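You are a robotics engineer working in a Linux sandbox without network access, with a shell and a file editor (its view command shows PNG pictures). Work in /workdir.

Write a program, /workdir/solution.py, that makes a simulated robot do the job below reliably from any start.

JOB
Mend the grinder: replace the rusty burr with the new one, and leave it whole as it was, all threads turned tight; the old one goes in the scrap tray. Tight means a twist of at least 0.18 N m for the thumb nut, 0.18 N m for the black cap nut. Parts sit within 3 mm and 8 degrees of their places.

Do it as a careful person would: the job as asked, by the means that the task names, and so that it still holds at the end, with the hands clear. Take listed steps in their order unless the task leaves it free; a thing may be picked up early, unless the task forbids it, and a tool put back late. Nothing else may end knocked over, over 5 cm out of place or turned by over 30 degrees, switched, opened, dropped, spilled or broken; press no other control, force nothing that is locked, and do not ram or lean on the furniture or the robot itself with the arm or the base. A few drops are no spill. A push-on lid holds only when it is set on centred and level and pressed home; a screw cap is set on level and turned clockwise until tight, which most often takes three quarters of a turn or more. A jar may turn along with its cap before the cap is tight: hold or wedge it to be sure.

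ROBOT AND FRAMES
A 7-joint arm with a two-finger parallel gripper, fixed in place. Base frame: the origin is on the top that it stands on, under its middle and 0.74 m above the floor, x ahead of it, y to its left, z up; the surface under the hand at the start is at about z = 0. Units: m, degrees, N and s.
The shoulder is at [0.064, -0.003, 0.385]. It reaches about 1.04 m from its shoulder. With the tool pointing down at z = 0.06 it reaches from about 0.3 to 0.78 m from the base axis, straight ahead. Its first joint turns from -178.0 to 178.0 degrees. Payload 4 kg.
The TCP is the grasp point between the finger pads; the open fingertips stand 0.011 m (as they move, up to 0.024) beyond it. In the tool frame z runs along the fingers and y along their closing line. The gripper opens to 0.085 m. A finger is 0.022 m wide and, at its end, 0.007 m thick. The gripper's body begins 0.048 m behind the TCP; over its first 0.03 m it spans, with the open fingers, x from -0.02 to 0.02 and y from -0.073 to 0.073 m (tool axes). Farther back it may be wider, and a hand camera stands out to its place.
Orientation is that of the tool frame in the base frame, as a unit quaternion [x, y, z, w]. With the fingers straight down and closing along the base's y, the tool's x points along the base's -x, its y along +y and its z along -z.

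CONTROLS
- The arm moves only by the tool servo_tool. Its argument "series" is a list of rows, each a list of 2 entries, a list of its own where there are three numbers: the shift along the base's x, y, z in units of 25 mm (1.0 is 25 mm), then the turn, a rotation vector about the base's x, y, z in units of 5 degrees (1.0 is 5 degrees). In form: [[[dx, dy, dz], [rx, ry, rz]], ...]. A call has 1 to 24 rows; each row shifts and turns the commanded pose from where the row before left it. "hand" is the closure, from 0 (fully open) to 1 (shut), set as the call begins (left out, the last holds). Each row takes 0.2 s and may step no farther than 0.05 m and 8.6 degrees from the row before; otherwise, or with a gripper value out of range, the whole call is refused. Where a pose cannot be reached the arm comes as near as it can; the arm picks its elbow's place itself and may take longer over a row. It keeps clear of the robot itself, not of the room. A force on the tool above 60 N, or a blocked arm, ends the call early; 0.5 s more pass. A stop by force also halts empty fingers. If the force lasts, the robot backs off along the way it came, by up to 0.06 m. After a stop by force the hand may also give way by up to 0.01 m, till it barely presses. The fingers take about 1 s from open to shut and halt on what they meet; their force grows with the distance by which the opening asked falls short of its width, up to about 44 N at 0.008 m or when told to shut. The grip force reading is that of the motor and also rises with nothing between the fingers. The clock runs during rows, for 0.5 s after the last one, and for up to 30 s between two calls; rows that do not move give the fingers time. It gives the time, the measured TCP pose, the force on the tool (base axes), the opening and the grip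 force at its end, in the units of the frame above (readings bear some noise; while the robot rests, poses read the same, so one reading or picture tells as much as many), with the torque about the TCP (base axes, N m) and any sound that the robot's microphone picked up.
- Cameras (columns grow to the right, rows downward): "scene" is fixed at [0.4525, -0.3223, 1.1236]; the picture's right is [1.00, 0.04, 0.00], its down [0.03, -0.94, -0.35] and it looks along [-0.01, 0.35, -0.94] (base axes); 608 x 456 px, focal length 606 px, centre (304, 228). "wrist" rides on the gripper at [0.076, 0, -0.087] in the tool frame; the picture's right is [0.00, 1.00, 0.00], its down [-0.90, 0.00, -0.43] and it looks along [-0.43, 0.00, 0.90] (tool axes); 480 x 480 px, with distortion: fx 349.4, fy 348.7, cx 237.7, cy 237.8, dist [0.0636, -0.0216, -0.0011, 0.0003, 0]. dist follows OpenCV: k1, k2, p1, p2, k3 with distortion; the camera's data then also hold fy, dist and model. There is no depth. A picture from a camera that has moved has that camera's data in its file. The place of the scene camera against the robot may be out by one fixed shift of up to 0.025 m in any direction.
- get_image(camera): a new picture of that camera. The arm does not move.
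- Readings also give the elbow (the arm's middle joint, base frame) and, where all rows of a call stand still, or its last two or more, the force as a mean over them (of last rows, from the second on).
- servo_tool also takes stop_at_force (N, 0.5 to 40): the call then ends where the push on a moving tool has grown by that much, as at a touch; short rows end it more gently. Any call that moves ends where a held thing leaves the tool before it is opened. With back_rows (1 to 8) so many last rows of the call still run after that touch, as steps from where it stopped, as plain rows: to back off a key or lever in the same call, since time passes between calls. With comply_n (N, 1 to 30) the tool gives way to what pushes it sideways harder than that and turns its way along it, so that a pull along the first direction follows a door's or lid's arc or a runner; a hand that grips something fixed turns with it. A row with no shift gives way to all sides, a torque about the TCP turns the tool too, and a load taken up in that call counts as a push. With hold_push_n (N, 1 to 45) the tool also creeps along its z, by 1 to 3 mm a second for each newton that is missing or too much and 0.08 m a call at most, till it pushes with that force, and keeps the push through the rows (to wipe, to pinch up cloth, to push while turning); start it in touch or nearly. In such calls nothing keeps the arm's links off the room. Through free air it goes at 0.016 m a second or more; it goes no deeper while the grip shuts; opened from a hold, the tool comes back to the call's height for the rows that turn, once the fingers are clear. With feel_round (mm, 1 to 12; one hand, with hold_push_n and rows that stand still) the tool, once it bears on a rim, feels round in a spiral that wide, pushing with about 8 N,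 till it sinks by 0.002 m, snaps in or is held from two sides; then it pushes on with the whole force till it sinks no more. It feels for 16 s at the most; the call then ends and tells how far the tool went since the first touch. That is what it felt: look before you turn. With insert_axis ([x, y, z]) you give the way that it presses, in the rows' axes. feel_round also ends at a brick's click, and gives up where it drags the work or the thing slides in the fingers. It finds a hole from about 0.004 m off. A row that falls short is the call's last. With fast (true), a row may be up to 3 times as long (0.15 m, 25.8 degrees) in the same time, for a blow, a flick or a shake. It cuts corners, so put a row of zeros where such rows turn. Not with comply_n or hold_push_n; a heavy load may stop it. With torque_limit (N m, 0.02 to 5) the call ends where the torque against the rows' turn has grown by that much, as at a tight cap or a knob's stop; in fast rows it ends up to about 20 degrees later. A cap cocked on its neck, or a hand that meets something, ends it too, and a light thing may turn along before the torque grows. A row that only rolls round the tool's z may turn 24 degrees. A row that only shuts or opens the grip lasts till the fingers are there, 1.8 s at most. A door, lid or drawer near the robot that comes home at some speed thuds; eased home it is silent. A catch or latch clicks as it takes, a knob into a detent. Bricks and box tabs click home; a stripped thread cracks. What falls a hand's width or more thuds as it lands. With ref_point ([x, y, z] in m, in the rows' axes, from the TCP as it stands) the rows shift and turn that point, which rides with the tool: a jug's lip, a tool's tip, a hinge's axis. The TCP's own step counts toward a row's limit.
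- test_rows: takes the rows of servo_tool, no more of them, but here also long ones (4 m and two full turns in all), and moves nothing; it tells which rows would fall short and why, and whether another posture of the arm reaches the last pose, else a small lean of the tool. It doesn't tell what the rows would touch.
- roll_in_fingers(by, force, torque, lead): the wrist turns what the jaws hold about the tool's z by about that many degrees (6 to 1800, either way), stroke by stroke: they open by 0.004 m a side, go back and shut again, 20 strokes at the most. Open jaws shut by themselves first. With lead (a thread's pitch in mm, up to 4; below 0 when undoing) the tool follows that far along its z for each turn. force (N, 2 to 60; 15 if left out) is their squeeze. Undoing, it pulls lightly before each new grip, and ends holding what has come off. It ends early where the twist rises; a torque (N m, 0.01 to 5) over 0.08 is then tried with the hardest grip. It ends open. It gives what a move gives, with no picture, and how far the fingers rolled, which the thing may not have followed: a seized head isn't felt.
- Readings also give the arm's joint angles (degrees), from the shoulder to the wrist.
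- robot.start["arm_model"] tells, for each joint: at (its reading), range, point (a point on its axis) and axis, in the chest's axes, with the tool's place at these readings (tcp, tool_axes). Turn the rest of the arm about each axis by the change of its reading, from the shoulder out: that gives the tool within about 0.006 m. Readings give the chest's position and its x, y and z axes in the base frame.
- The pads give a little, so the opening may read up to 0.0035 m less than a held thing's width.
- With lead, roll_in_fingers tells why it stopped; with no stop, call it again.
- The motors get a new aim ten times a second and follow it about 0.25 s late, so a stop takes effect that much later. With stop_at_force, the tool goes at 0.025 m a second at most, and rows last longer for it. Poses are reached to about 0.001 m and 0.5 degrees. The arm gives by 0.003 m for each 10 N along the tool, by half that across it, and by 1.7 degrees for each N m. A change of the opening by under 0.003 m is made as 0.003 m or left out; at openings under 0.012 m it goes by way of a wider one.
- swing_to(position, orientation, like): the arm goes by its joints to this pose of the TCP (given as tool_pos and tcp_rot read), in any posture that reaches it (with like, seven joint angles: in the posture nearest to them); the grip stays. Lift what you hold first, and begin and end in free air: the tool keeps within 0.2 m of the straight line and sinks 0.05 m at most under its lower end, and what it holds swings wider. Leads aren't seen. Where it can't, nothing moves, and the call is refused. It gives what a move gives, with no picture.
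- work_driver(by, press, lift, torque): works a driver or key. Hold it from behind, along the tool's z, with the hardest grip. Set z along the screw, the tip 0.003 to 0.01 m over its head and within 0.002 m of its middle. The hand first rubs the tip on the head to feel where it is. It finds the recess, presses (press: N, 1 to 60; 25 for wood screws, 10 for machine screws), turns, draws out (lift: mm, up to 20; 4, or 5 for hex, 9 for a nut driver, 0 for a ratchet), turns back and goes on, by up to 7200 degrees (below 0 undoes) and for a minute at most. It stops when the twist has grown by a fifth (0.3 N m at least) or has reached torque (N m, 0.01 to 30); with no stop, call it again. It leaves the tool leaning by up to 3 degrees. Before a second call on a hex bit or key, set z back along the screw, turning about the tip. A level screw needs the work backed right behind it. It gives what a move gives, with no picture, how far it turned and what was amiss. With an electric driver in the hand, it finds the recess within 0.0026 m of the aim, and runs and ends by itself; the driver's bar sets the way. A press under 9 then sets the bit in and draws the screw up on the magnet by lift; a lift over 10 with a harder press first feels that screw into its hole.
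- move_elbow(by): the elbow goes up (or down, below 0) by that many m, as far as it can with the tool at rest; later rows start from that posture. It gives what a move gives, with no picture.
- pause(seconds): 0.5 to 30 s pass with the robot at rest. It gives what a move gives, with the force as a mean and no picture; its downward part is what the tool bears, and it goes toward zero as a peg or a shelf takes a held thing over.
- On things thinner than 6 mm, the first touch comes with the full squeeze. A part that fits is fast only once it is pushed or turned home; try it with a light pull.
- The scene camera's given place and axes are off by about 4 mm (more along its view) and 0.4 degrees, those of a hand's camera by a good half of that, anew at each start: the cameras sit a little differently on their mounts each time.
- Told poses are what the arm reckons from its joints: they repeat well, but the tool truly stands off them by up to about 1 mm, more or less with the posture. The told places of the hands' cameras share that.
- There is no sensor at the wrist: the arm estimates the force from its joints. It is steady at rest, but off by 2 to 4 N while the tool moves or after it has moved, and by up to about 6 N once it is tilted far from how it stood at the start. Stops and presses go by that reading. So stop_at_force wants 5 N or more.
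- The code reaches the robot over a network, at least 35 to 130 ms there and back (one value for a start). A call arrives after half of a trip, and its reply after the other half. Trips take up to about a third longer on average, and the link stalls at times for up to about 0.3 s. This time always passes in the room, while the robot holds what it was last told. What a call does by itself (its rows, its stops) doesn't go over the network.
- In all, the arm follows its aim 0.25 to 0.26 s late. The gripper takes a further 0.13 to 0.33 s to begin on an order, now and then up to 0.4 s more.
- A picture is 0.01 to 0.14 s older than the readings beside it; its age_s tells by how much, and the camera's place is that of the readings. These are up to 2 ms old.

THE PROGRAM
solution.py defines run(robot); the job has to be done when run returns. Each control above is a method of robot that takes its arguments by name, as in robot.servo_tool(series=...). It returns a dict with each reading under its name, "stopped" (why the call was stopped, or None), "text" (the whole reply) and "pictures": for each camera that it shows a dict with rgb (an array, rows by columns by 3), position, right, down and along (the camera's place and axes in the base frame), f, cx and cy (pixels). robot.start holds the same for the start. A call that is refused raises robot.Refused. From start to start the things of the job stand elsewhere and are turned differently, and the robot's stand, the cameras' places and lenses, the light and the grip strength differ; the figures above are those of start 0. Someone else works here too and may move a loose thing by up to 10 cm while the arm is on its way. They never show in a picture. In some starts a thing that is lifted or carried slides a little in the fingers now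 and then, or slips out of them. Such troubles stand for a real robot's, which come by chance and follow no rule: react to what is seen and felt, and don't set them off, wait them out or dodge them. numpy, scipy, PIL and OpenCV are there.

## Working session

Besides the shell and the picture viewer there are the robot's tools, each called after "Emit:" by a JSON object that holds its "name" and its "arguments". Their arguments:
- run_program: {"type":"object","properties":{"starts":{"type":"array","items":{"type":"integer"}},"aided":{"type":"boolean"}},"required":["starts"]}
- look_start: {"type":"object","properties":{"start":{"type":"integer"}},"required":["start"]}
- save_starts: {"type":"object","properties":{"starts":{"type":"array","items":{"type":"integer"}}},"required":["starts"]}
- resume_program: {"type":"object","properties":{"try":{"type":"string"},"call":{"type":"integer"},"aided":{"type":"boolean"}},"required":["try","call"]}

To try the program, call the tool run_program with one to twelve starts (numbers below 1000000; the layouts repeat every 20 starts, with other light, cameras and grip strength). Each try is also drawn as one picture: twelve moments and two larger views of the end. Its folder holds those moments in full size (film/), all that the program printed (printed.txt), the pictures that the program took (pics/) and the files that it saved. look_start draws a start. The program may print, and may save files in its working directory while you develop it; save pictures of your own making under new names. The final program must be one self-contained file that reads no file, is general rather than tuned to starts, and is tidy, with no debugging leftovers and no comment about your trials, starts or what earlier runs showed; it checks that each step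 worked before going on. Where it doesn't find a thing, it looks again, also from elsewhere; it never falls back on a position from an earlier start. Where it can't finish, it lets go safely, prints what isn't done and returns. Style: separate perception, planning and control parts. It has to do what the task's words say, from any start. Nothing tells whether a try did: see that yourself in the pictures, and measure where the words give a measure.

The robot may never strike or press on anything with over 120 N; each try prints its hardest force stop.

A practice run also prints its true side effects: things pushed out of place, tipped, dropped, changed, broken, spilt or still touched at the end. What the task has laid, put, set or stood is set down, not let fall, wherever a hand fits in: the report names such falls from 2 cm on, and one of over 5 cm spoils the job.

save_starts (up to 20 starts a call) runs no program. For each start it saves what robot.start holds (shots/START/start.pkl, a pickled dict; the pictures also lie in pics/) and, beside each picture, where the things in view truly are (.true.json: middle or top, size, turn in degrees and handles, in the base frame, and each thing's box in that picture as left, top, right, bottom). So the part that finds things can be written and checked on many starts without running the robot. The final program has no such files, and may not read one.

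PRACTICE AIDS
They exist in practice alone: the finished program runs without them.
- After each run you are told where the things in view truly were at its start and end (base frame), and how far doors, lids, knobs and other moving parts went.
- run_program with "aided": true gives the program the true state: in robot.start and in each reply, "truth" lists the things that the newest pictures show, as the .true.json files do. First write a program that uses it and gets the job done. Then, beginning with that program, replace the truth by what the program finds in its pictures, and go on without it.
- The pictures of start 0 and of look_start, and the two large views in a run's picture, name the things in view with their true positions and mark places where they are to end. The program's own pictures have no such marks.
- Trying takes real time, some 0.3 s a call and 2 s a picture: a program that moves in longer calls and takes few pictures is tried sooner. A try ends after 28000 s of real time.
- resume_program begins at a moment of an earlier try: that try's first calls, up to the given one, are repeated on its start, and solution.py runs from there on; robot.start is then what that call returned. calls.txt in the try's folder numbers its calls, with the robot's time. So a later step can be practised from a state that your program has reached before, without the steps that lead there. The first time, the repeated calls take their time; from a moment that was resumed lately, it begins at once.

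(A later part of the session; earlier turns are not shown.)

```bash
cd /workdir; cat src/d_planning.py
```

```text
# ======================================================================================
# Planning
# ======================================================================================

MAP_REACH, FINE_CELL, COARSE_CELL = 0.9, 0.002, 0.006
UNSEEN_SLOPE, UNSEEN_HEIGHT = 2.5, 0.3
SHOULDER, WRIST_LENGTH, WRIST_RANGE = np.array([*ARM_AXIS, 0.385]), 0.31, (0.25, 0.725)
SWEEP = 105         # the arm works within this bearing to either side
STROKE = 300
PITCHES = (-38, -27, -15, 0, 15, 32, 43, 55)
SELF_RIGHTING = 20  # a part that is set down at this tilt drops on to its foot


def cells(points, cell):
    """Rows and columns of a map that is centred on the arm."""
    index = np.floor((points[:, :2] - ARM_AXIS + MAP_REACH) / cell).astype(int)
    return tuple(index.clip(0, round(2 * MAP_REACH / cell) - 1).T)


class Table:
    """The places that pictures have shown to be bare table, or where a known thing has stood."""

    def __init__(self):
        steps = (np.arange(round(2 * MAP_REACH / COARSE_CELL)) + 0.5) * COARSE_CELL - MAP_REACH
        x, y = np.meshgrid(steps + ARM_AXIS[0], steps + ARM_AXIS[1], indexing='ij')
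        self.points = np.dstack([x, y, np.zeros_like(x)])
        self.seen = np.zeros(x.shape, bool)

    def add_view(self, view):
        self.seen |= view.lookup(opened(view.mask('table'), 2), self.points.reshape(-1, 3)).reshape(self.seen.shape)

    def add_body(self, shape, pose):
        foot = np.zeros(self.seen.shape, bool)
        foot[cells(apply(pose, shape.bulk), COARSE_CELL)] = True
        self.seen |= ndimage.binary_fill_holes(grown(foot, 3))

    def top(self):
        return max(blobs(~opened(~self.seen, 2)), key=lambda blob: blob[1])[0]

    def bears(self, shape, place):
        """Whether a thing could stand there: on the top, or in a gap of it that the thing itself would hide."""
        reach = round((np.abs(shape.corners - shape.centre).max() + 0.02) / COARSE_CELL)
        return not grown(~grown(self.top(), reach), reach + 1)[cells(place[None], COARSE_CELL)][0]

    def obstacles(self, grinder):
        """Heights to allow for large unknown things within the table's outline, such as the leaflet.

        Their sides may be sheer. They count as low only beside the grinder, where the hand has to work.
        """
        top, outline = self.top(), np.zeros(self.seen.shape, np.uint8)
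        cv2.fillConvexPoly(outline, cv2.convexHull(cv2.findNonZero(top.astype(np.uint8))), 1)
        beside = np.abs(apply(inverse(grinder), self.points)[..., :2]) - BOARD_HALF
        heights = np.minimum(np.linalg.norm(beside.clip(min=0), axis=2) * UNSEEN_SLOPE, UNSEEN_HEIGHT)
        return heights * (grown(opened(~top, 12), 4) & ~grown(outline == 0, 3))


class Terrain:
    """A height map of the known bodies and of obstacles. Where the table has not been seen, it rises steeply."""

    def __init__(self, table, bodies, obstacles=0.0):
        self.table, top = table, table.top()
        size = (round(2 * MAP_REACH / FINE_CELL),) * 2
        heights = np.zeros(size, np.float32)
        solids = [apply(pose, solid.corners) for shape, pose in bodies for solid in shape.solids]
        for corners in sorted(solids, key=lambda corners: corners[:, 2].max()):
            outline = cv2.convexHull(np.column_stack(cells(corners, FINE_CELL)[::-1]).astype(np.int32))
            cv2.fillConvexPoly(heights, outline, float(corners[:, 2].max()))
        self.to_edge = ndimage.distance_transform_edt(top) * COARSE_CELL
        self.to_body = ndimage.distance_transform_edt(cv2.resize(heights, top.shape) <= 0) * COARSE_CELL
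        unseen = np.minimum(ndimage.distance_transform_edt(~top) * COARSE_CELL * UNSEEN_SLOPE, UNSEEN_HEIGHT)
        heights = np.maximum(heights, cv2.resize(np.maximum(unseen, obstacles).astype(np.float32), size))
        self.heights = {margin: cv2.dilate(heights, disc(round(margin / FINE_CELL))) for margin in (0.0, 0.006, 0.014)}

    def headroom(self, points, margin):
        """How far the points stay above everything that is within `margin` of them, seen from above."""
        return float((points[:, 2] - self.heights[margin][cells(points, FINE_CELL)]).min())

    def admits(self, tool, gap, margin):
        """Whether the open hand fits there. Walls are not mapped, so a leaning wrist has to stay over the table."""
        wrist = apply(tool, [[0, 0, -WRIST_LENGTH]])
        if not within_reach(tool) or (tilt_of(tool) < 160 and self.to_edge[cells(wrist, COARSE_CELL)][0] < 0.07):
            return False
        return self.headroom(apply(tool, hand_points(gap)), margin) > -0.002


def within_reach(tool):
    """A hand that leans steeply needs its wrist well out from the base, or the elbow drops."""
    wrist, nearest = apply(tool, [0, 0, -WRIST_LENGTH]), 0.2 if tilt_of(tool) > 160 else 0.33
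    return (WRIST_RANGE[0] < np.linalg.norm(wrist - SHOULDER) < WRIST_RANGE[1] and radius_of(wrist) > nearest
            and abs(bearing_of(wrist)) < SWEEP and abs(wrist_angle(tool)) < 160)


def within_sight(point):
    """Whether the hand can come near enough for a close look."""
    return 0.15 < radius_of(point) < MAP_REACH and abs(bearing_of(point)) < SWEEP + 10


def viewpoint(point, height, wrist):
    """The hand above a point, or as near to it as the arm comes."""
    farthest = math.sqrt(0.71 ** 2 - (height + WRIST_LENGTH - SHOULDER[2]) ** 2)
    bearing, radius = np.clip(bearing_of(point), -SWEEP, SWEEP), np.clip(radius_of(point), 0.3, farthest)
    return tool_pose(apply(shift(*ARM_AXIS) @ turn(z=bearing), [radius, 0, height]), bearing + wrist)


def route(terrain, start, goal, points, clearance, floor):
    """Poses from above `start` to above `goal`, round the arm's base and over what is in the way.

    The hand travels upright and leans only at the two ends. The points, given in the tool's
    frame, keep `clearance` from all bodies and `floor` from the table.
    """
    ends = np.array([[bearing_of(tool[:3, 3]), radius_of(tool[:3, 3]), wrist_angle(tool),
                      *turn_between(turn(x=180), turn(z=-heading_of(tool)) @ tool)] for tool in (start, goal)])
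    stations = [ends[0], *(ends * [1, 1, 1, 0, 0, 0] if np.abs(ends[:, 3:]).max() > 20 else []), ends[1]]
    samples = [ends[0]]
    for here, there in zip(stations, stations[1:]):
        swept, stretched, rolled, *leaning = there - here
        length = math.hypot(math.radians(swept) * ends[:, 1].max(), stretched)
        count = max(length / 0.02, (abs(swept + rolled) + np.linalg.norm(leaning)) / 8,
                    abs(goal[2, 3] - start[2, 3]) / 0.03 / (len(stations) - 1), 1)
        samples += list(np.linspace(here, there, math.ceil(count) + 1)[1:])
    poses, lowest = [], []
    for bearing, radius, wrist, *lean in samples:
        poses.append(shift(*ARM_AXIS) @ turn(z=bearing) @ shift(radius) @ turn(z=wrist) @ turn(*lean) @ turn(x=180))
        swept_points = apply(poses[-1], points)
        lowest.append(max(clearance - terrain.headroom(swept_points, 0.014), floor - swept_points[:, 2].min()))
    rows = np.arange(len(poses))
    lowest = (np.array(lowest) - 0.03 * np.abs(rows - rows[:, None])).max(axis=1)
    direct = np.linspace(max(start[2, 3], lowest[0]), max(goal[2, 3], lowest[-1]), len(poses))
    return [shift(z=height) @ pose for height, pose in zip(np.maximum(lowest, direct), poses)]


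@dataclass
class Grasp:
    tool: np.ndarray
    handle: tuple       # the point of the thing that the fingers centre
    width: float        # of the thing there
    gap: float          # of the open fingers
    regrasps: int       # how often it has yet to be set down till it is held along its axis, as for fitting it
    next_pitch: float   # of the hand when it sets the thing down again
    cost: float


def square_grasps(thing, grinder):
    """Grasps along the axis. The hopper and the crank should go back the way round that they were."""
    kind = thing.kind
    for heading in kind.headings:
        tool = tool_pose([0, 0, kind.grip], heading)
        same_way = kind.symmetry < 180 or within_reach(grinder @ thing.seat @ tool)
        if same_way or kind.symmetry == 180:
            cost = 0.5 * (not same_way) + 0.5 * (kind is CRANK and heading > 0)
            yield Grasp(thing.pose @ tool, (0, 0, 0), kind.width, kind.width + kind.slack, 0, 0, cost)


def stretched_grasps(thing, square):
    """These square grasps leaning towards the arm, to fetch a thing that an upright hand does not reach."""
    handle = (0, 0, thing.kind.grip - 0.014)
    pivot = shift(*apply(thing.pose, handle)) @ turn(z=bearing_of(thing.pose[:3, 3]))
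    for grasp, lean in itertools.product(square, (7, 14, 21)):
        tool = pivot @ turn(y=-lean) @ inverse(pivot) @ grasp.tool
        pitch = math.degrees(math.asin(tool[2, 0]))
        yield replace(grasp, tool=tool, handle=handle, regrasps=1, next_pitch=pitch, cost=grasp.cost + 1 + lean / 50)


def fingertips_at(thing, handle, width, heading, pitch, lift=0.002):
    """The hand with its fingertips round a point of the thing, but `lift` above what that lies on."""
    tool = tool_pose(apply(thing.pose, handle), heading, pitch) @ shift(z=-0.018)
    foot, tips = apply(thing.pose, thing.kind.shape.corners), apply(tool, fingers(width).corners)
    return shift(z=max(0.0, foot[:, 2].min() + lift - tips[:, 2].min())) @ tool


def slanted_grasps(thing):
    """Grasps with the fingertips from which a pitch of the hand stands the thing up, or helps towards that."""
    kind, axis = thing.kind, thing.pose[:3, 2]
    if abs(axis[2]) > 0.9:
        ways = [(heading, kind.handle, kind.width, True) for heading in range(0, 360, 15)]
    else:
        towards = math.degrees(math.atan2(axis[1], axis[0]))
        middle, length = (*kind.handle[:2], kind.shape.centre[2]), 2 * kind.shape.centre[2]
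        ways = [(towards + side, kind.handle, kind.width, True) for side in (0, 180)]
        ways += [(towards + side, middle, length, False) for side in (-90, 90)]
    for heading, handle, width, across_axis in ways:
        lean = math.degrees(math.atan2(axis @ turn(z=heading)[:3, 0], axis[2]))
        stands = 2 if abs(axis[2] + 1) < 0.3 else 1
        outcomes = [(0, stands + 1)]
        if across_axis:
            outcomes.append((math.copysign(np.clip(abs(lean) - SELF_RIGHTING, 0, 70), lean), stands))
        for pitch in PITCHES:
            tool = fingertips_at(thing, handle, width, heading, pitch)
            for change, regrasps in outcomes:
                if PITCHES[0] - 1 <= pitch + change <= PITCHES[-1] + 1:
                    steepest = max(abs(pitch), abs(pitch + change))
                    yield Grasp(tool, handle, width, width + 0.016, regrasps, pitch + change, regrasps + steepest / 200)


def loose_grasps(thing):
    """Grasps from any side, which only serve to fetch the thing out of a tight place."""
    for heading in range(0, 360, 10):
        axes = inverse(thing.pose) @ shift(*apply(thing.pose, thing.kind.handle)) @ turn(z=heading)
        x, y, _ = apply(inverse(axes), thing.kind.shape.points).T
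        across = y[np.abs(x) < 0.013]
        handle, width = apply(axes, [0, (across.min() + across.max()) / 2, 0]), np.ptp(across)
        for pitch, lift in itertools.product(PITCHES if width < 0.06 else (), (0.002, 0.011)):
            tool = fingertips_at(thing, handle, width, heading, pitch, lift)
            yield Grasp(tool, handle, 0.018, width + 0.012, 3, pitch, 3 + abs(pitch) / 200 + 20 * lift + 10 * width)


def grasps(thing, grinder, terrain, heading):
    """The grasps that leave the open hand clear, the best first. `heading` is the hand's present one."""
    found = list(square_grasps(thing, grinder)) if tilt_of(thing.pose) < 40 else []
    found += list(slanted_grasps(thing) if thing.kind.handle else stretched_grasps(thing, found))
    found = [grasp for grasp in found if terrain.admits(grasp.tool, grasp.gap, 0.0)]
    if thing.kind.handle and (thing.failed_grasps or not found):
        found += [grasp for grasp in loose_grasps(thing) if terrain.admits(grasp.tool, grasp.gap, 0.0)]
    for grasp in found:
        grasp.cost += 1.5 * sum(alike(grasp.tool, tool, 0.01, 20) for tool in thing.failed_grasps)
        grasp.cost += 0.4 * (not terrain.admits(grasp.tool, grasp.gap, 0.006))
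        grasp.cost += (abs(wrist_angle(grasp.tool)) + abs(wrap(heading_of(grasp.tool) - heading))) / 1500
    return sorted(found, key=lambda grasp: grasp.cost)


def tipping_pushes(thing, terrain):
    """The way to push a long thing that has rolled over, and poses of the shut hand to start from."""
    corners, across = apply(thing.pose, thing.kind.shape.corners), unit(np.cross(thing.pose[:3, 1], UP))
    way = -across * math.copysign(1, across @ thing.pose[:3, 2])
    start, heading = corners[corners[:, 2].argmax()] + 0.012 * UP - 0.028 * way, math.degrees(math.atan2(*way[1::-1]))
    tools = [tool_pose(start, heading + side) for side in (0, 180, 90, -90)]
    return 0.065 * way, [tool for tool in tools if terrain.admits(tool, 0.0, 0.0)]


def standing_at(shape, held, orientation, place, level):
    """The hand's pose with that orientation in which the thing held rests over a place."""
    thing = orientation @ held
    thing = shift(*(place[:2] - apply(thing, shape.centre)[:2])) @ thing
    return resting(shape, thing, level) @ inverse(held)


def free_places(terrain, scene, near):
    """Points of the bare table, the best first: close by, in easy reach and away from the edges."""
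    places = terrain.table.points[::3, ::3].reshape(-1, 3)
    to_edge, to_body = (room[cells(places, COARSE_CELL)] for room in (terrain.to_edge, terrain.to_body))
    radius = radius_of(places)
    cost = (np.linalg.norm(places[:, :2] - near[:2], axis=1) + 3 * np.maximum(0, 0.11 - to_edge)
            + 3 * np.maximum(0, np.abs(radius - 0.48) - 0.11)
            + 0.15 * ~scene.lookup(opened(scene.mask('table'), 10), places))
    usable = (np.minimum(to_edge, to_body) > 0.03) & (np.abs(radius - 0.5) < 0.2)
    return places[usable][np.argsort(cost[usable])]


def parking_poses(thing, held, grasp, places, grinder, terrain):
    """Poses of the hand for setting a thing down so that it can be taken again, and by a better grasp if need be."""
    shape, orientation = thing.kind.shape, tool_pose([0, 0, 0], 0, grasp.next_pitch)

    def improves(pose):
        after = grasps(replace(thing, pose=thing.kind.settled(pose)), grinder, terrain, 0)
        return after and after[0].regrasps < grasp.regrasps

    for room, improve in ((0.035, grasp.regrasps > 0), (0.015, False)):
        for place in places[:600:6] if improve else places:
            for wrist in sorted(range(-120, 121, 30 if improve else 15), key=abs):
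                tool = standing_at(shape, held, turn(z=bearing_of(place) + wrist) @ orientation, place, 0.0)
                outline = cells(apply(tool @ held, shape.bulk), COARSE_CELL)
                if min(terrain.to_edge[outline].min(), terrain.to_body[outline].min()) < room:
                    continue
                if terrain.admits(tool, grasp.gap, 0.014) and (not improve or improves(tool @ held)):
                    yield tool
                    break


def tray_poses(shape, held, gap, tray, terrain):
    """Poses of the hand for setting a thing down in the tray; it leans only where it has to."""
    options = itertools.product((0, 10, -10, 20, -20, 30, 45), np.linspace(-0.03, 0.03, 5),
                                np.linspace(-0.016, 0.016, 3), (0, -45, 45))
    for lean, x, y, wrist in sorted(options, key=lambda option: abs(option[0]) / 200 + math.hypot(*option[1:3])):
        place = apply(tray, [x, y, 0])
        orientation = turn(z=bearing_of(place)) @ turn(y=-lean) @ tool_pose([0, 0, 0], wrist)
        tool = standing_at(shape, held, orientation, place, TRAY_FLOOR)
        if within_reach(shift(z=0.05) @ tool) and terrain.admits(tool, gap, 0.0):
            yield tool


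def seated_poses(part, grinder, held):
    """Poses of the hand with the part in its seat, the best first. A nut starts with the wrist wound back."""
    wanted = STROKE / 2 - 10 if part.threaded else 0
    tools = [grinder @ part.seat @ turn(z=yaw) @ inverse(held) for yaw in np.arange(0, 360, part.kind.symmetry or 10)]
    if part.kind.symmetry < 180:
        tools.sort(key=lambda tool: abs(wrist_angle(tool) - wanted))
    return list(filter(within_reach, tools))
```

```bash
cd /workdir; sed -n 1,360p src/e_control.py
```

```text
# ======================================================================================
# Control
# ======================================================================================

MOST_TRIES, MOST_STROKES = 8, 20
PULL = 0.003        # a nut that follows a pull this long is not on its thread
TIGHT = 0.3         # N m
SEAT_PLAY = 0.007   # a part that catches on its post stands higher over its seat than this


class Trouble(Exception):
    """A step went wrong and may be tried again."""


class Stuck(Exception):
    """The job cannot be finished."""


class Arm:
    """Motions of the hand. `aim` is the commanded pose, in the frame that the hand's camera reports."""

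    def __init__(self, robot):
        self.robot, self.reading = robot, robot.start
        self.offset = np.zeros(3)
        self.aim = self.measured()
        self.loaded = False

    @property
    def gap(self):
        return self.reading['finger_gap']

    @property
    def height(self):
        return self.measured()[2, 3]

    @property
    def flipped(self):
        """Whether a steep lean has left the wrist bent the other way."""
        twist, bend = self.reading['joint angles'][4:6]
        return abs(twist) > 100 or bend < -20

    def measured(self):
        rotation = Rotation.from_quat(self.reading['tcp_rot']).as_rotvec(degrees=True)
        return shift(*(self.reading['tool_pos'] + self.offset)) @ turn(*rotation)

    def settle_on(self, tool):
        """Take over the pose that came with a picture; it is steadier than the readings."""
        self.offset += 0.3 * (tool[:3, 3] - self.measured()[:3, 3])
        self.aim = tool

    def _rows(self, poses):
        return [[((end - start)[:3, 3] / 0.025).round(5).tolist(), (turn_between(start, end) / 5).round(5).tolist()]
                for start, end in zip([self.aim] + poses, poses)]

    def follow(self, poses, gap=None, **options):
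        """Go through the poses, one a row. False if something stopped the arm early."""
        if gap is not None:
            options['hand'] = float(np.clip(1 - gap / FULL_GAP, 0, 1))
            self.loaded = self.loaded and gap == 0
        for first in range(0, len(poses), 24):
            batch = poses[first:first + 24]
            self.reading = self.robot.servo_tool(series=self._rows(batch), **options)
            stopped = bool(self.reading['stopped']) or 'out of reach' in self.reading['text']
            self.aim = self.measured() if stopped or 'hold_push_n' in options else batch[-1]
            if self.loaded and (self.gap < 0.006 or 'left the tool' in str(self.reading['stopped'])):
                self.loaded = False
                raise Trouble('it slipped out of the fingers')
            if stopped:
                return False
        return True

    def move(self, goal, step=0.02, force=None):
        """Go straight to a pose; with `force`, only as far as a touch. False if it stopped early."""
        start = self.aim
        way, turning = (goal - start)[:3, 3], turn_between(start, goal)
        count = math.ceil(max(np.linalg.norm(way) / step, np.linalg.norm(turning) / 6, 1))

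        def along(share):
            return placed_at(turn(*share * turning) @ start, start[:3, 3] + share * way)

        poses = [along(share) for share in np.linspace(0, 1, count + 1)[1:]]
        if self.follow(poses + [goal], **({'stop_at_force': force} if force else {})):
            return True
        if "row's line" in str(self.reading['stopped']):
            self.aim = along((self.aim - start)[:3, 3] @ way / max(way @ way, 1e-9))
        return False

    def rise(self, by, **options):
        return self.move(shift(z=by) @ self.aim, **options)

    def grip(self):
        self.follow([self.aim], gap=0)

    def open(self, gap):
        self.follow([self.aim], gap=gap)

    @staticmethod
    def rolling(start, angle):
        """Poses that roll the hand about its own axis, anticlockwise as seen from above."""
        return [start @ turn(z=-part) for part in np.linspace(0, angle, math.ceil(abs(angle) / 23) + 1)[1:]]

    def reaches(self, poses):
        picked = poses[:-1:len(poses) // 22 + 1] + poses[-1:]
        return 'fall short' not in self.robot.test_rows(series=self._rows(picked))['text']

    def swing_to(self, tool):
        """Go there in the plain posture, with the elbow up."""
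        like = [bearing_of(tool[:3, 3]), 20, 0, 90, 0, 70, wrist_angle(tool)]
        try:
            self.reading = self.robot.swing_to(position=tool[:3, 3].tolist(), like=like,
                                               orientation=Rotation.from_matrix(tool[:3, :3]).as_quat().tolist())
        except self.robot.Refused:
            return False
        self.aim = self.measured()
        return True


class Workshop:
    """What is known of the place, and the moves and looks that keep it up to date."""

    def __init__(self, robot):
        self.robot, self.arm = robot, Arm(robot)
        self.parts = grinder_parts()
        self.new_burr, self.tray = Thing('new burr', NEW_BURR, shift(z=BOARD_TOP)), Thing('scrap tray', TRAY)
        self.grinder = None
        self.table = Table()
        self.wrist_tint = self.scene_tint = None
        self.wrist_error, self.scene_error = np.eye(4), np.eye(4)
        self.failed_leans = []
        self.load = self.held = self.grasp = None       # the thing in the hand, its pose there and how it was taken

    def bodies(self, without=None):
        return [(GRINDER, self.grinder)] + [(thing.kind.shape, thing.pose)
                                            for thing in self.parts + [self.new_burr, self.tray]
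                                            if thing is not without and thing.pose is not None]

    def terrain(self, without=None):
        return Terrain(self.table, self.bodies(without), self.table.obstacles(self.grinder))

    def finder(self, thing):
        return Finder(thing.kind, self.grinder, self.bodies(thing))

    def look(self):
        view = View(self.robot.get_image(camera='wrist')['pictures']['wrist'], self.wrist_tint, self.arm.gap)
        self.arm.settle_on(view.tool)
        view.move_camera(view.pose @ self.wrist_error)
        return view

    def overlook(self):
        view = View(self.robot.get_image(camera='scene')['pictures']['scene'], self.scene_tint)
        view.move_camera(self.scene_error @ view.pose)
        self.table.add_view(view)
        return view

    def look_from(self, point, height, wrist):
        self.travel(viewpoint(point, height, wrist), descend=False)
        view = self.look()
        if self.load:
            view.add_to_hand(self.load.kind.shape, self.held)
        self.table.add_view(view)
        return view

    def route_to(self, goal, gap, terrain):
        gaps = [self.arm.gap] if gap is None else np.linspace(self.arm.gap, gap, 3)
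        points = np.vstack([hand_points(gap) for gap in gaps])
        if self.load:
            points = np.vstack([points, apply(self.held, self.load.kind.shape.bulk)])
        return route(terrain, self.arm.aim, goal, points, clearance=0.015 if self.load else 0.025, floor=0.04)

    def first_reached(self, tools, what):
        """The first of these poses that the arm can get to."""
        terrain = self.terrain()
        for number, tool in enumerate(itertools.islice(tools, 30)):
            failed = any(np.linalg.norm(tool - other) < 0.2 for other in self.failed_leans)
            if not failed and self.arm.reaches(self.route_to(tool, None, terrain) + [tool]):
                return number, tool
        raise Trouble(f'no way to {what}')

    def travel(self, goal, gap=None, descend=True):
        """Go to a pose over everything that is in the way; without `descend`, stay clear above it."""
        arm = self.arm
        if arm.flipped and tilt_of(arm.aim) > 170:
            self._unwind()
        poses = self.route_to(goal, gap, self.terrain())
        start = arm.aim
        if poses[0][2, 3] > start[2, 3] + 0.001 and not arm.move(poses[0], force=20 if self.load else None):
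            if self.load:
                arm.move(start, step=0.004, force=10)
                arm.open(self.grasp.gap)
            raise Trouble('the hand was held back as it rose')
        if not arm.follow(poses + poses[-1:], gap):
            self.failed_leans += [goal] if tilt_of(goal) < 160 else []
            passed = np.argmin([np.linalg.norm(pose - arm.aim) for pose in poses])
            arm.move(poses[max(0, passed - 4)])
            raise Trouble('the arm stopped on its way')
        if descend and poses[-1][2, 3] > goal[2, 3] + 0.001 and not arm.move(goal, force=10):
            raise Trouble('the hand met something on its way down')

    def _unwind(self):
        """Swing back to the plain posture, high above everything."""
        arm = self.arm
        arm.rise(max(0.0, 0.33 - arm.height), force=20)
        arm.swing_to(viewpoint(arm.aim[:3, 3], 0.38, 0))

    # Finding things

    def survey(self):
        """Measure the grinder and the errors of both cameras, map the table and find the loose things."""
        scenes, rough = self._spot_grinder()
        views = [self.look()]
        ring = apply(rough, circle(0.17, 0.0, sides=100))
        views[0].balance_on(ring[views[0].lookup(~views[0].hand_mask, ring)])
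        self.wrist_tint = views[0].tint
        close = spot_grinder(views[0])
        rough = rough if close is None else close
        for wrist in (-120, 0, 120):
            self.arm.move(viewpoint(rough[:3, 3], 0.24, (wrist + wrist_angle(self.arm.aim)) / 2), step=0.04)
            self.arm.move(viewpoint(rough[:3, 3], 0.24, wrist), step=0.04)
            views.append(self.look())
        match, self.wrist_error = measure_grinder(views, rough, self.parts)
        if match.score < 0.35:
            raise Trouble('the pictures do not show a whole grinder')
        self.grinder = match.pose
        for part in self.parts:
            part.pose = part.last = self.grinder @ part.seat
        self.table.add_body(GRINDER, self.grinder)
        for view in views:
            view.move_camera(view.pose @ self.wrist_error)
            self.table.add_view(view)
        for scene in scenes:
            scene.balance_on(ring)
            self.scene_tint, seen = scene.tint, spot_grinder(scene)
            if seen is not None:
                self.scene_error = shift(*(self.grinder - seen)[:3, 3])
        for scene in scenes:
            scene.move_camera(self.scene_error @ scene.pose)
            self.table.add_view(scene)
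        views = [self.overlook()] + scenes
        for thing in (self.tray, self.new_burr):
            self.find(thing, views)

    def _spot_grinder(self):
        """Find the grinder roughly, with the arm moved about if need be, and go high above it."""
        arm, scenes = self.arm, []
        for bearing in (None, 0, 45, -45, 90, -90):
            arm.move(placed_at(arm.aim, [*arm.aim[:2, 3], 0.42]), step=0.04)
            if bearing is not None:
                arm.swing_to(viewpoint(apply(shift(*ARM_AXIS) @ turn(z=bearing), [0.5, 0, 0]), 0.42, 0))
            scenes.append(View(self.robot.get_image(camera='scene')['pictures']['scene']))
            rough = spot_grinder(scenes[-1])
            if rough is None:
                rough = spot_grinder(self.look())
            if rough is not None and any(arm.swing_to(viewpoint(rough[:3, 3], z, 0)) for z in (0.42, 0.38, 0.34)):
                arm.move(viewpoint(rough[:3, 3], 0.32, 0), step=0.04)
                return scenes, rough
        raise Stuck('the grinder was not found')

    def find(self, thing, views=()):
        """Search for a thing: in these pictures, round the hand and where it last was, then all over the table."""
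        thing.pose, shape, tried = None, thing.kind.shape, []
        for views in itertools.chain([views], self._search_views()):
            finder = self.finder(thing)
            candidates, fresh = [match for view in views for match in finder.candidates(view)], 0
            if views and thing.last is not None:
                candidates.append(Match(thing.last, 0.15))
            for match in ranked(candidates):
                place = apply(match.pose, shape.centre)
                if match.score < 0.12 or fresh == 2 or not (within_sight(place) and self.table.bears(shape, place)):
                    continue
                if all(np.linalg.norm(place - other) > 0.02 for other in tried):
                    tried.append(place)
                    fresh += 1
                    if self._inspect(thing, match.pose):
                        return
        raise Stuck(f'the {thing.name} was not found')

    def _search_views(self):
        start = self.arm.aim[:3, 3].copy()
        yield [self.look_from(start, 0.25, float(np.clip(wrist_angle(self.arm.aim), -120, 120)))]
        yield [self.look_from(start, 0.3, wrist) for wrist in (-120, 0, 120)] + [self.overlook()]
        places = self.table.points[::30, ::30][self.table.top()[::30, ::30]]
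        for place in sorted(filter(within_sight, places), key=lambda place: np.linalg.norm(place - start)):
            self.arm.rise(max(0.0, 0.3 - self.arm.height))
            yield [self.look_from(place, 0.3, 0)]

    def _inspect(self, thing, guess):
        """Look closely from two sides, in doubt from four, and note the thing's pose if it is there."""
        shape = thing.kind.shape
        place = apply(guess, shape.centre)
        height = apply(guess, shape.corners)[:, 2].max() + 0.06 + 0.6 * np.ptp(shape.corners, axis=0).max()
        views = []
        for angle in (55, 135):
            side = math.copysign(angle, wrist_angle(self.arm.aim))
            views += [self.look_from(place, height, wrist) for wrist in (side, -side)]
            match = self.finder(thing).identify(views, guess)
            if abs(match.score - thing.kind.sure) > DOUBT:
                break
        disproved = sum(alike(match.pose, pose, 0.005, 181) for pose in thing.empty_places) > 1
        if match.score >= thing.kind.sure and not disproved:
            self.note(thing, match.pose)
        return thing.pose is not None

    def confirm(self, thing, view, rigour=0.75):
        """Check in one close picture that a thing is about where it should be, and note just where."""
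        finder = self.finder(thing)
        if finder.hidden(view, thing.pose):
            return
        if self.on_post(thing):
            match = finder.follow([view], thing.pose, ON_POST, placed_at(view.tool, thing.pose[:3, 3]))
        else:
            match = finder.track([view], thing.pose)
        thing.pose = None
        if match.score < rigour * thing.kind.sure:
            raise Trouble('it is not where it was expected')
        self.note(thing, match.pose)

    def note(self, thing, pose):
        """Record a pose, less the small tilts and heights that only come from the fit."""
        thing.pose = pose = thing.kind.plainest(pose, thing.last)
        if tilt_of(pose) < 4:
            pose = tilted(pose, thing.kind.shape.centre, 0)
        if self.on_post(thing):
            seat = self.grinder @ thing.seat
            if self.seated(thing) and (tilt_of(pose) < 4 or thing.kind is not CRANK):
                pose = placed_at(tilted(pose, [0, 0, 0], 0), seat[:3, 3])
            pose = placed_at(pose, [*seat[:2, 3], pose[2, 3]])
        elif abs(apply(pose, thing.kind.shape.corners)[:, 2].min()) < 0.003:
            pose = resting(thing.kind.shape, pose, 0.0)
        self.table.add_body(thing.kind.shape, pose)
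        thing.pose = thing.last = pose

    def _from_seat(self, thing):
        return inverse(self.grinder @ thing.seat) @ thing.pose

    def on_post(self, thing):
        if thing.seat is None or thing.pose is None:
            return False
        off = self._from_seat(thing)
        return np.linalg.norm(off[:2, 3]) < 0.005 and tilt_of(off) < 25 and off[2, 3] > -0.006

    def seated(self, thing):
        """Whether it sits in its place. The crank droops on the spindle till the cap nut clamps it."""
        if not self.on_post(thing):
            return False
        off, droops = self._from_seat(thing), thing.kind is CRANK
        turned = abs(wrap(yaw_of(off), thing.kind.symmetry)) if thing.kind.symmetry else 0
        down = off[2, 3] < (0.004 if thing.threaded else SEAT_PLAY)
        return down and tilt_of(off) < (18 if droops else 8) and turned < 9

    def on_grinder(self, thing):
        points = apply(inverse(self.grinder) @ thing.pose, thing.kind.shape.bulk)
        return bool(((np.abs(points[:, :2]) < BOARD_HALF).all(axis=1) & (points[:, 2] > BOARD_TOP - 0.005)).any())

    def in_tray(self, thing):
        centre = apply(inverse(self.tray.pose) @ thing.pose, thing.kind.shape.centre)
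        return bool((np.abs(centre) < [0.055, 0.04, 0.032]).all())

    # Taking and setting down
```

```bash
cd /workdir; sed -n 360,700p src/e_control.py
```

```text
    # Taking and setting down

    def pick(self, thing):
        """Take the thing from wherever it is; one that is on its thread is unscrewed."""
        if self.load is thing:
            return
        arm = self.arm
        if thing.pose is None:
            self.find(thing)
        if tilt_of(thing.pose) > thing.kind.steepest:
            self._tip_back(thing)
        grasp = self._choose_grasp(thing)
        self.travel(grasp.tool @ shift(z=-0.05), grasp.gap)
        self.confirm(thing, self.look())
        grasp = self._choose_grasp(thing)
        approach = grasp.tool @ shift(z=-0.04)
        if np.linalg.norm(turn_between(arm.aim, approach)) > 20 or abs(grasp.gap - arm.gap) > 0.004:
            self.travel(approach, grasp.gap)
        planned = thing.pose
        try:
            if not (arm.move(approach) and arm.move(grasp.tool, force=8)):
                raise Trouble('the fingers met something before they were round it')
            view = self.look()
            self.confirm(thing, view, rigour=0.35)
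            if np.linalg.norm((thing.pose - planned)[:2, 3]) > 0.004:
                raise Trouble('it has moved')
            arm.grip()
            if arm.gap < grasp.width - 0.008:
                thing.empty_places.append(thing.pose)
                raise Trouble('the fingers did not close on it')
        except Trouble:
            thing.pose = None
            thing.failed_grasps.append(grasp.tool)
            arm.open(grasp.gap)
            arm.move(approach, force=15)
            raise
        held = inverse(view.tool) @ thing.pose
        self.held = shift(y=-apply(held, grasp.handle)[1]) @ held
        thing.tight, thing.failed_grasps, thing.empty_places = False, [], []
        if thing.threaded and self.on_post(thing):
            self._unscrew(thing, grasp.gap)
        self.load, self.grasp, thing.pose, arm.loaded = thing, grasp, None, True

    def _tip_back(self, thing):
        """The fingers cannot right the hopper from its side or the crank from its head; a push at the top does."""
        way, tools = tipping_pushes(thing, self.terrain(thing))
        self.travel(self.first_reached(tools, 'tip it back')[1], gap=0)
        self.arm.move(shift(*way) @ self.arm.aim, step=0.005, force=12)
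        self.arm.rise(0.06)
        self.arm.open(0.045)
        self.find(thing)

    def _choose_grasp(self, thing):
        """The best grasp in reach. Where loose parts leave no room for any, the fingers may nudge them."""
        heading = heading_of(self.arm.aim)
        options = (grasps(thing, self.grinder, self.terrain(thing), heading)
                   or grasps(thing, self.grinder, Terrain(self.table, [(GRINDER, self.grinder)]), heading))
        try:
            return options[self.first_reached((grasp.tool for grasp in options), 'take it')[0]]
        except Trouble:
            thing.pose = None
            raise

    def check_hold(self):
        """Look at the thing in the fingers and note its pose there. Returns how far it has slid."""
        view, shape, finder = self.look(), self.load.kind.shape, self.finder(self.load)
        pads = view.tool @ shift(z=0.015)
        match = finder.either_way_up([view], finder.follow([view], view.tool @ self.held, IN_FINGERS, pads))
        if match.score < 0.75 * self.load.kind.sure:
            return math.inf
        before, self.held = self.held, inverse(view.tool) @ match.pose
        return np.linalg.norm(apply(self.held, shape.corners) - apply(before, shape.corners), axis=1).mean()

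    def park(self):
        """Set what is held down on a free place of the table, upright if the grasp allows."""
        scene, terrain = self.overlook(), self.terrain()
        places = free_places(terrain, scene, self.arm.aim[:3, 3])
        tools = parking_poses(self.load, self.held, self.grasp, places, self.grinder, terrain)
        self.set_down(self.first_reached(tools, 'a free place')[1], 0.0)

    def set_down(self, tool, level):
        arm, thing = self.arm, self.load
        self.travel(shift(z=0.04) @ tool, descend=False)
        self.check_hold()
        pose = tool @ self.held
        if not self.grasp.regrasps and not level and tilt_of(pose) < 40:
            pose = tilted(pose, thing.kind.shape.centre, 0)
        tool = resting(thing.kind.shape, pose, level) @ inverse(self.held)
        arm.move(placed_at(tool, [*tool[:2, 3], arm.aim[2, 3]]))
        if arm.move(shift(z=0.008) @ tool, force=8) and arm.rise(-0.022, step=0.001, force=6):
            raise Trouble('it touched nothing when it was lowered')
        self.let_go(resting(thing.kind.shape, arm.aim @ self.held, level))

    def let_go(self, pose):
        """Open the fingers, draw back and see that the thing stays in that pose, or how it has settled."""
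        arm, thing = self.arm, self.load
        self.load, thing.pose, thing.last = None, pose, pose
        arm.open(self.grasp.gap)
        arm.move(arm.aim @ shift(z=-0.05), step=0.01)
        if self.grasp.regrasps:
            self.find(thing)
        else:
            self.confirm(thing, self.look())

    # Threads and posts

    def _unscrew(self, nut, gap):
        """Turn anticlockwise, stroke by stroke, till the nut follows a light pull."""
        arm, upright = self.arm, self.arm.aim
        rise = STROKE / 360 * THREAD_PITCH
        for stroke in range(MOST_STROKES):
            start = shift(z=stroke * rise) @ upright @ turn(z=wrist_angle(upright) + STROKE / 2)
            self._wind_to(start, gap)
            low = arm.height
            poses = [start] + arm.rolling(start, STROKE)
            if not arm.follow(poses + [shift(z=rise + PULL) @ poses[-1]] * 3, gap=0) or arm.gap < 0.008:
                break
            if arm.height - low > rise + PULL / 2:
                if arm.rise(0.008, step=0.002, force=8):
                    return
        nut.pose = None
        arm.open(gap)
        arm.rise(0.04)
        raise Trouble('it does not come off its thread')

    def _wind_to(self, start, gap):
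        """With open fingers, go to the pose at which the next stroke starts."""
        arm = self.arm
        level = start @ turn(z=wrist_angle(start) - wrist_angle(arm.aim))
        if not arm.follow([arm.aim, level] + arm.rolling(level, wrist_angle(start) - wrist_angle(level)), gap):
            raise Trouble('the open fingers caught on something')

    def line_up(self, part):
        """Hold the part just above its post. Returns the hand's pose with the part in its seat."""
        arm = self.arm
        post = STUD_TOP if part.kind is THUMB_NUT else SPINDLE_TOP
        above = shift(z=post + 0.005 - part.seat[2, 3])
        tools = [above @ tool for tool in seated_poses(part, self.grinder, self.held)]
        self.travel(self.first_reached(tools, 'its seat')[1], descend=False)
        slid = self.check_hold()
        crooked = tilt_of(tool_pose([0, 0, 0], 0) @ self.held)
        if slid > 0.003 or crooked > 8:
            raise Trouble('it has slid in the fingers')
        foot = apply(above @ self.grinder @ part.seat, [0, 0, 0])
        for _ in range(3):
            tool = min(seated_poses(part, self.grinder, self.held),
                       key=lambda tool: abs(wrap(heading_of(tool) - heading_of(arm.aim))))
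            if crooked < 4 or part.threaded:
                tool = tool_pose([0, 0, 0], heading_of(tool))
            hover = shift(*(foot - apply(tool @ self.held, [0, 0, 0]))) @ tool
            if np.linalg.norm((hover - arm.aim)[:3, 3] * [1, 1, 0.2]) < 0.0005:
                break
            arm.move(hover, step=0.005, force=8)
            self.look()
        return inverse(above) @ placed_at(arm.aim, [*arm.aim[:2, 3], hover[2, 3]])

    def slide_on(self, part, seated):
        """Lower the part down its post; where it catches, feel for the way on."""
        arm, above = self.arm, self.arm.aim
        for attempt in range(5):
            arm.move(placed_at(arm.aim, [*arm.aim[:2, 3], seated[2, 3] - SEAT_PLAY]), step=0.002, force=6)
            if arm.height < seated[2, 3] + SEAT_PLAY:
                return
            if attempt % 2 and part.kind.symmetry:
                poses = [arm.aim @ turn(z=angle) for angle in (0, 2, 4, 6, 4, 2, 0, -2, -4, -6, -4, -2, 0)]
                arm.follow(poses, hold_push_n=6)
            else:
                arm.follow([arm.aim] * 2, hold_push_n=8, feel_round=3)
        arm.move(placed_at(arm.aim, [*arm.aim[:2, 3], above[2, 3]]), force=20)
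        raise Trouble('it does not go down to its seat')

    def screw_on(self, nut, seated):
        """Start the nut on its thread and turn it clockwise till it is tight.

        The torque reading is noisy, so the nut has to refuse three strokes in a row.
        """
        arm, gap = self.arm, self.grasp.gap
        self._start_thread(seated)
        upright = placed_at(tool_pose([0, 0, 0], heading_of(arm.aim)),
                            [*apply(self.grinder, nut.seat[:3, 3])[:2], arm.aim[2, 3]])
        start = upright @ turn(z=wrist_angle(upright) - STROKE / 2)
        self.load, nut.last = None, self.grinder @ nut.seat
        refusals = 0
        for _ in range(MOST_STROKES):
            self._wind_to(start, gap)
            stopped = not arm.follow([start] + arm.rolling(start, -STROKE), gap=0, torque_limit=TIGHT)
            if arm.gap < 0.008:
                raise Trouble('it has fallen off its thread')
            turned = (wrist_angle(start) - wrist_angle(arm.aim) + 20) % 360 - 20
            refusals = refusals + 1 if stopped and turned < 45 else 0
            nut.tight = refusals == 3
            if nut.tight:
                break
            start = shift(z=-min(turned / 360 * THREAD_PITCH, max(0.0, start[2, 3] - seated[2, 3]))) @ start
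        self.load = nut

    def _start_thread(self, seated):
        """Press the nut on its post and turn it, till it holds against a light pull."""
        arm, above = self.arm, self.arm.aim
        for attempt in range(5):
            arm.move(placed_at(arm.aim, [*arm.aim[:2, 3], seated[2, 3]]), step=0.001, force=6)
            if attempt > 1:
                arm.follow([arm.aim] * 2, hold_push_n=8, feel_round=3)
            if arm.height < seated[2, 3] + 0.0015:
                break
            pressed = shift(z=-0.002) @ arm.aim
            arm.follow([pressed] + arm.rolling(pressed, STROKE / 2 - wrist_angle(pressed)))
            arm.follow(arm.rolling(arm.aim, -STROKE), torque_limit=TIGHT)
            low = placed_at(arm.aim, [*arm.aim[:2, 3], arm.height])
            arm.follow([shift(z=PULL) @ low] * 3)
            if arm.height - low[2, 3] < PULL / 2:
                arm.move(low)
                return
        arm.move(placed_at(arm.aim, [*arm.aim[:2, 3], above[2, 3]]), force=20)
        raise Trouble('it does not take the thread')

    def recover(self):
        """After trouble: set the load down for a fresh look, or let what has fallen come to rest."""
        arm, thing = self.arm, self.load
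        if thing and arm.loaded and arm.gap > 0.006:
            self.park()
            thing.pose = None
        else:
            if thing:
                self.load, thing.last = None, arm.aim @ self.held
            arm.open(max(arm.gap, 0.045))
            self.robot.pause(seconds=2)
        if arm.flipped:
            self._unwind()


class Repair:
    """The job: take the grinder apart, change the burr and put it together again."""

    def __init__(self, robot):
        self.shop = shop = Workshop(robot)
        *outer, rusty = shop.parts
        self.steps = ([('find the grinder, the tray and the new burr', shop.survey)]
                      + [(f'take off the {part.name}', partial(self.take_off, part)) for part in outer]
                      + [('put the rusty burr in the scrap tray', partial(self.scrap, rusty))]
                      + [(f'fit the {part.name}', partial(self.fit, part)) for part in [shop.new_burr] + outer[::-1]]
                      + [('check the grinder and draw the hand clear', partial(self.check, outer))])

    def run(self):
        for number, (name, step) in enumerate(self.steps):
            try:
                self._persist(name, step)
            except Stuck as reason:
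                print(f'Stopped: {reason}. Not done: ' + '; '.join(name for name, _ in self.steps[number:]) + '.')
                self._withdraw()
                return
        print('Done: the burr is changed, the threads are tight and the old burr is in the tray.')

    def _persist(self, name, step):
        for attempt in range(MOST_TRIES):
            try:
                if attempt:
                    self.shop.recover()
                return step()
            except (Trouble, self.shop.robot.Refused) as trouble:
                print(f'Trouble while trying to {name}: {trouble}.')
        raise Stuck(f'could not {name}')

    def _withdraw(self):
        shop, arm = self.shop, self.shop.arm
        with contextlib.suppress(Trouble, Stuck, shop.robot.Refused):
            if shop.load:
                shop.park()
        with contextlib.suppress(Trouble, shop.robot.Refused):
            if arm.loaded:
                arm.rise(-arm.height, step=0.004, force=6)
            arm.open(max(arm.gap, 0.045))
            arm.rise(max(0.0, 0.33 - arm.height), force=20)

    def take_off(self, part):
        shop = self.shop
        if shop.load is not part and part.pose is None:
            shop.find(part)
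        if shop.load is part or shop.on_grinder(part):
            shop.pick(part)
            shop.park()

    def scrap(self, burr):
        shop, tray = self.shop, self.shop.tray
        if shop.load is not burr and burr.pose is None:
            shop.find(burr)
        if shop.load is burr or not shop.in_tray(burr):
            shop.pick(burr)
            self._see_tray()
            tools = tray_poses(burr.kind.shape, shop.held, shop.grasp.gap, tray.pose, shop.terrain())
            shop.set_down(shop.first_reached(tools, 'the tray')[1], TRAY_FLOOR)
        self._see_tray()
        if not shop.in_tray(burr):
            raise Trouble('it is not in the tray')

    def _see_tray(self):
        shop, tray = self.shop, self.shop.tray
        if tray.pose is not None:
            view = shop.look_from(tray.pose[:3, 3], 0.16, 0)
            with contextlib.suppress(Trouble):
                return shop.confirm(tray, view)
        shop.find(tray)

    def fit(self, part):
        shop = self.shop
        if shop.load is not part and part.pose is None:
            shop.find(part)
        if shop.seated(part) and (part.tight or not part.threaded):
            return
        shop.pick(part)
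        for _ in range(4):
            if shop.grasp.regrasps:
                shop.park()
                shop.pick(part)
        if shop.grasp.regrasps:
            raise Trouble('it could not be stood upright')
        seated = shop.line_up(part)
        (shop.screw_on if part.threaded else shop.slide_on)(part, seated)
        shop.let_go(shop.grinder @ part.seat)
        if not shop.seated(part):
            raise Trouble('it is not in its seat')

    def check(self, parts):
        shop = self.shop
        views = [shop.look_from(shop.grinder[:3, 3], 0.24, wrist) for wrist in (-120, 0, 120)]
        shop.travel(viewpoint(shop.grinder[:3, 3], 0.33, 0), gap=FULL_GAP)
        for part in parts:
            seat, finder = shop.grinder @ part.seat, shop.finder(part)
            match = best(finder.refine(views, seat @ turn(z=yaw), ON_POST, seat) for yaw in (-4, 0, 4))
            shop.note(part, match.pose)
            if match.score < part.kind.sure / 2 or not shop.seated(part) or (part.threaded and not part.tight):
                raise Stuck(f'the {part.name} is not tight in its seat')


def run(robot):
    Repair(robot).run()
```

```bash
cd /workdir; cat dev/t41.py; echo ------; cat dev/t42.py; echo -----; cat dev/leaf.json | head -c 2500
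```

```text
exec(open('/workdir/dev/rp.py').read())
D=pickle.load(open('/tmp/surveys.pkl','rb'))
ims=[]
for lay in sorted(D):
    d=D[lay]; T=d['table']; top=T.top(); G=d['grinder']
    t=time.time(); ob=T.obstacles(G); dt=time.time()-t
    parts=grinder_parts()
    for p in parts: p.pose=G@p.seat
    burr=Thing('new burr',NEW_BURR,shift(z=BOARD_TOP),pose=d['burr'])
    bodies=[(GRINDER,G),(TRAY.shape,d['tray'])]
    old,new=Terrain(T,bodies),Terrain(T,bodies,ob)
    L=d['leaf']; P=shift(*L['centre'][:2])@turn(z=L['yaw'])
    s,u=np.meshgrid(np.linspace(-.21,.21,60),np.linspace(0,1,40)); board=apply(P,np.column_stack([s.ravel(),-0.0965+0.135*u.ravel(),0.265*u.ravel()]))
    board=board[(radius_of(board)<0.85)]
    pk=[board[:,2]-X.heights[0.014][cells(board,FINE_CELL)] for X in (old,new)]
    w=pk[1].argmax()
    n=[[sum(g.regrasps==0 for g in grasps(p,G,X,0)) for p in parts+[burr]] for X in (old,new)]
    print(lay,np.round([p.max() for p in pk],3),'worst at',apply(inverse(P),board[w]),round(dt,3),n[0],'' if n[0]==n[1] else n[1])
    im=(np.dstack([cv2.resize(X.heights[0.0],top.shape) for X in (old,new,new)])/0.3*200+top[...,None]*np.array([0,50,0])).astype(np.uint8)
    im[cells(apply(P,np.vstack([np.column_stack([np.linspace(-.21,.21,80),np.full(80,y),np.zeros(80)]) for y in (-0.0965,0.04)])),COARSE_CELL)]=(0,0,255)
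    ims.append(label(cv2.resize(im[110:],(360,228),interpolation=cv2.INTER_NEAREST),str(lay)))
sheet(ims,4,'v/b.png')
------
# dry run of the carrying routes: peak height, wrist stretch, true clearance from the leaflet
exec(open('/workdir/dev/rp.py').read())
from scipy.spatial import cKDTree
D=pickle.load(open('/tmp/surveys.pkl','rb'))
def leaf_points(L):
    P=shift(*L['centre'][:2])@turn(z=L['yaw'])
    s,u=np.meshgrid(np.linspace(-.21,.21,106),np.linspace(0,1,75)); s,u=s.ravel(),u.ravel()
    return apply(P,np.vstack([np.column_stack([s,-0.0965+0.135*u,0.265*u]),np.column_stack([s,-0.0965+0.193*u,0*u+0.002])]))
class FakeRobot:
    start=dict(tool_pos=[.3,0,.3],tcp_rot=[0,1,0,0],finger_gap=0.04); Refused=KeyError
for lay in (map(int,sys.argv[1:]) if sys.argv[1:] else sorted(D)):
    d=D[lay]; shop=Workshop(FakeRobot()); shop.table=d['table']; shop.grinder=G=d['grinder']; shop.tray.pose=d['tray']; shop.new_burr.pose=d['burr']
    scene=[v for v in d['views'] if v.tool is None][0]; tree=cKDTree(leaf_points(d['leaf']))
    for p in shop.parts: p.pose=G@p.seat
    arm=shop.arm; arm.aim=viewpoint(G[:3,3],0.24,0); out=[]
    def go(goal,tag):
        poses=shop.route_to(goal,None,shop.terrain()); pts=hand_points(arm.gap)
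        if shop.load: pts=np.vstack([pts,apply(shop.held,shop.load.kind.shape.points)])
        allp=[arm.aim]+poses+[goal]
        out.append((tag,max(p[2,3] for p in poses),max(np.linalg.norm(apply(p,[0,0,-WRIST_LENGTH])-SHOULDER) for p in poses),min(0.06,min(tree.query(apply(p,pts),distance_upper_bound=0.06)[0].min() for p in allp))))
        arm.aim=goal
    def take(p):
        g=grasps(p,G,shop.terrain(p),heading_of(arm.aim))[0]; go(g.tool@shift(z=-0.05),'to '+p.name); arm.aim=g.tool
        shop.load,shop.held,shop.grasp=p,inverse(g.tool)@p.pose,g; p.pose=None
    def drop(t): p=shop.load; p.pose=t@shop.held; shop.load=None; arm.aim=t@shift(z=-0.05)
    far=[]
    for p in shop.parts[:-1]:
        take(p); T=shop.terrain()
        t=next(parking_poses(p,shop.held,shop.grasp,free_places(T,scene,arm.aim[:3,3]),G,T)); go(shift(z=0.04)@t,'park '+p.name); drop(t)
        far.append(apply(inverse(G),p.pose[:3,3])[:2]*100)
    shop.parts[-1].pose=None
    for p in [shop.new_burr]+shop.parts[-2::-1]:
        take(p); ts=seated_poses(p,G,shop.held)
        if not ts: print('no seat',p.name); drop(arm.aim); continue
        post=STUD_TOP if p.kind is THUMB_NUT else SPINDLE_TOP
        go(shift(z=post+0.005-p.seat[2,3])@ts[0],'fit '+p.name); drop(ts[0])
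    h=max(out,key=lambda o:o[1]); w=max(out,key=lambda o:o[2]); c=min(out,key=lambda o:o[3])
    print(lay,f'peak {h[1]:.3f} ({h[0]}) stretch {w[2]:.3f} ({w[0]}) clear {c[3]*1e3:.0f} ({c[0]}) high {sum(o[1]>0.3 for o in out)}',str(np.round(far).astype(int).tolist()).replace(' ',''),flush=True)
-----
{"11": {"name": "leaflet", "centre": [0.779, 0.0, 0.133], "size": [0.42, 0.193, 0.265], "yaw": 170.0, "tilt": 0, "foot_top_z": [0.0, 0.265]}, "0": {"name": "leaflet", "centre": [0.151, 0.381, 0.133], "size": [0.42, 0.193, 0.265], "yaw": -10.0, "tilt": 0, "foot_top_z": [0.0, 0.265]}, "2": {"name": "leaflet", "centre": [0.753, 0.037, 0.133], "size": [0.42, 0.193, 0.265], "yaw": -172.0, "tilt": 0, "foot_top_z": [0.0, 0.265]}, "3": {"name": "leaflet", "centre": [0.677, 0.103, 0.133], "size": [0.42, 0.193, 0.265], "yaw": 176.0, "tilt": 0, "foot_top_z": [0.0, 0.265]}, "4": {"name": "leaflet", "centre": [0.289, 0.404, 0.133], "size": [0.42, 0.193, 0.265], "yaw": 3.0, "tilt": 0, "foot_top_z": [0.0, 0.265]}, "5": {"name": "leaflet", "centre": [0.341, -0.244, 0.133], "size": [0.42, 0.193, 0.265], "yaw": -88.0, "tilt": 0, "foot_top_z": [0.0, 0.265]}, "6": {"name": "leaflet", "centre": [0.341, 0.325, 0.133], "size": [0.42, 0.193, 0.265], "yaw": 5.0, "tilt": 0, "foot_top_z": [0.0, 0.265]}, "7": {"name": "leaflet", "centre": [0.611, 0.049, 0.133], "size": [0.42, 0.193, 0.265], "yaw": 175.0, "tilt": 0, "foot_top_z": [0.0, 0.265]}, "9": {"name": "leaflet", "centre": [0.786, 0.06, 0.133], "size": [0.42, 0.193, 0.265], "yaw": -168.0, "tilt": 0, "foot_top_z": [0.0, 0.265]}, "15": {"name": "leaflet", "centre": [-0.012, -0.739, 0.133], "size": [0.42, 0.193, 0.265], "yaw": 82.0, "tilt": 0, "foot_top_z": [0.0, 0.265]}, "17": {"name": "leaflet", "centre": [0.293, 0.285, 0.133], "size": [0.42, 0.193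, 0.265], "yaw": -11.0, "tilt": 0, "foot_top_z": [0.0, 0.265]}, "1": {"name": "leaflet", "centre": [0.764, 0.016, 0.133], "size": [0.42, 0.193, 0.265], "yaw": 174.0, "tilt": 0, "foot_top_z": [0.0, 0.265]}, "8": {"name": "leaflet", "centre": [0.426, -0.403, 0.133], "size": [0.42, 0.193, 0.265], "yaw": 134.0, "tilt": 0, "foot_top_z": [0.0, 0.265]}, "10": {"name": "leaflet", "centre": [0.224, 0.39, 0.133], "size": [0.42, 0.193, 0.265], "yaw": -3.0, "tilt": 0, "foot_top_z": [0.0, 0.265]}, "13": {"name": "leaflet", "centre": [0.128, -0.436, 0.133], "size": [0.42, 0.193, 0.265], "yaw": 103.0, "tilt": 0, "foot_top_z": [0.0, 0.265]}, "16": {"name": "leaflet", "centre": [0.841, 0.142, 0.133], "size": [0.42, 0.193, 0.265], "yaw": 179.0, "tilt": 0, "foot_top_z": [0.0, 0.265]}, "12": {"name": "leaflet", "centre": [0.611, 0.018, 0.133], "size": [0.42, 0.193, 0.265], "yaw": 179.0, "tilt": 0, "foot_top_z": [0.0, 0.265]}, "14": {"name": "leaflet", "centre": [0.29, 0.29, 0.133], "size": [0.42, 0.193, 0.
```

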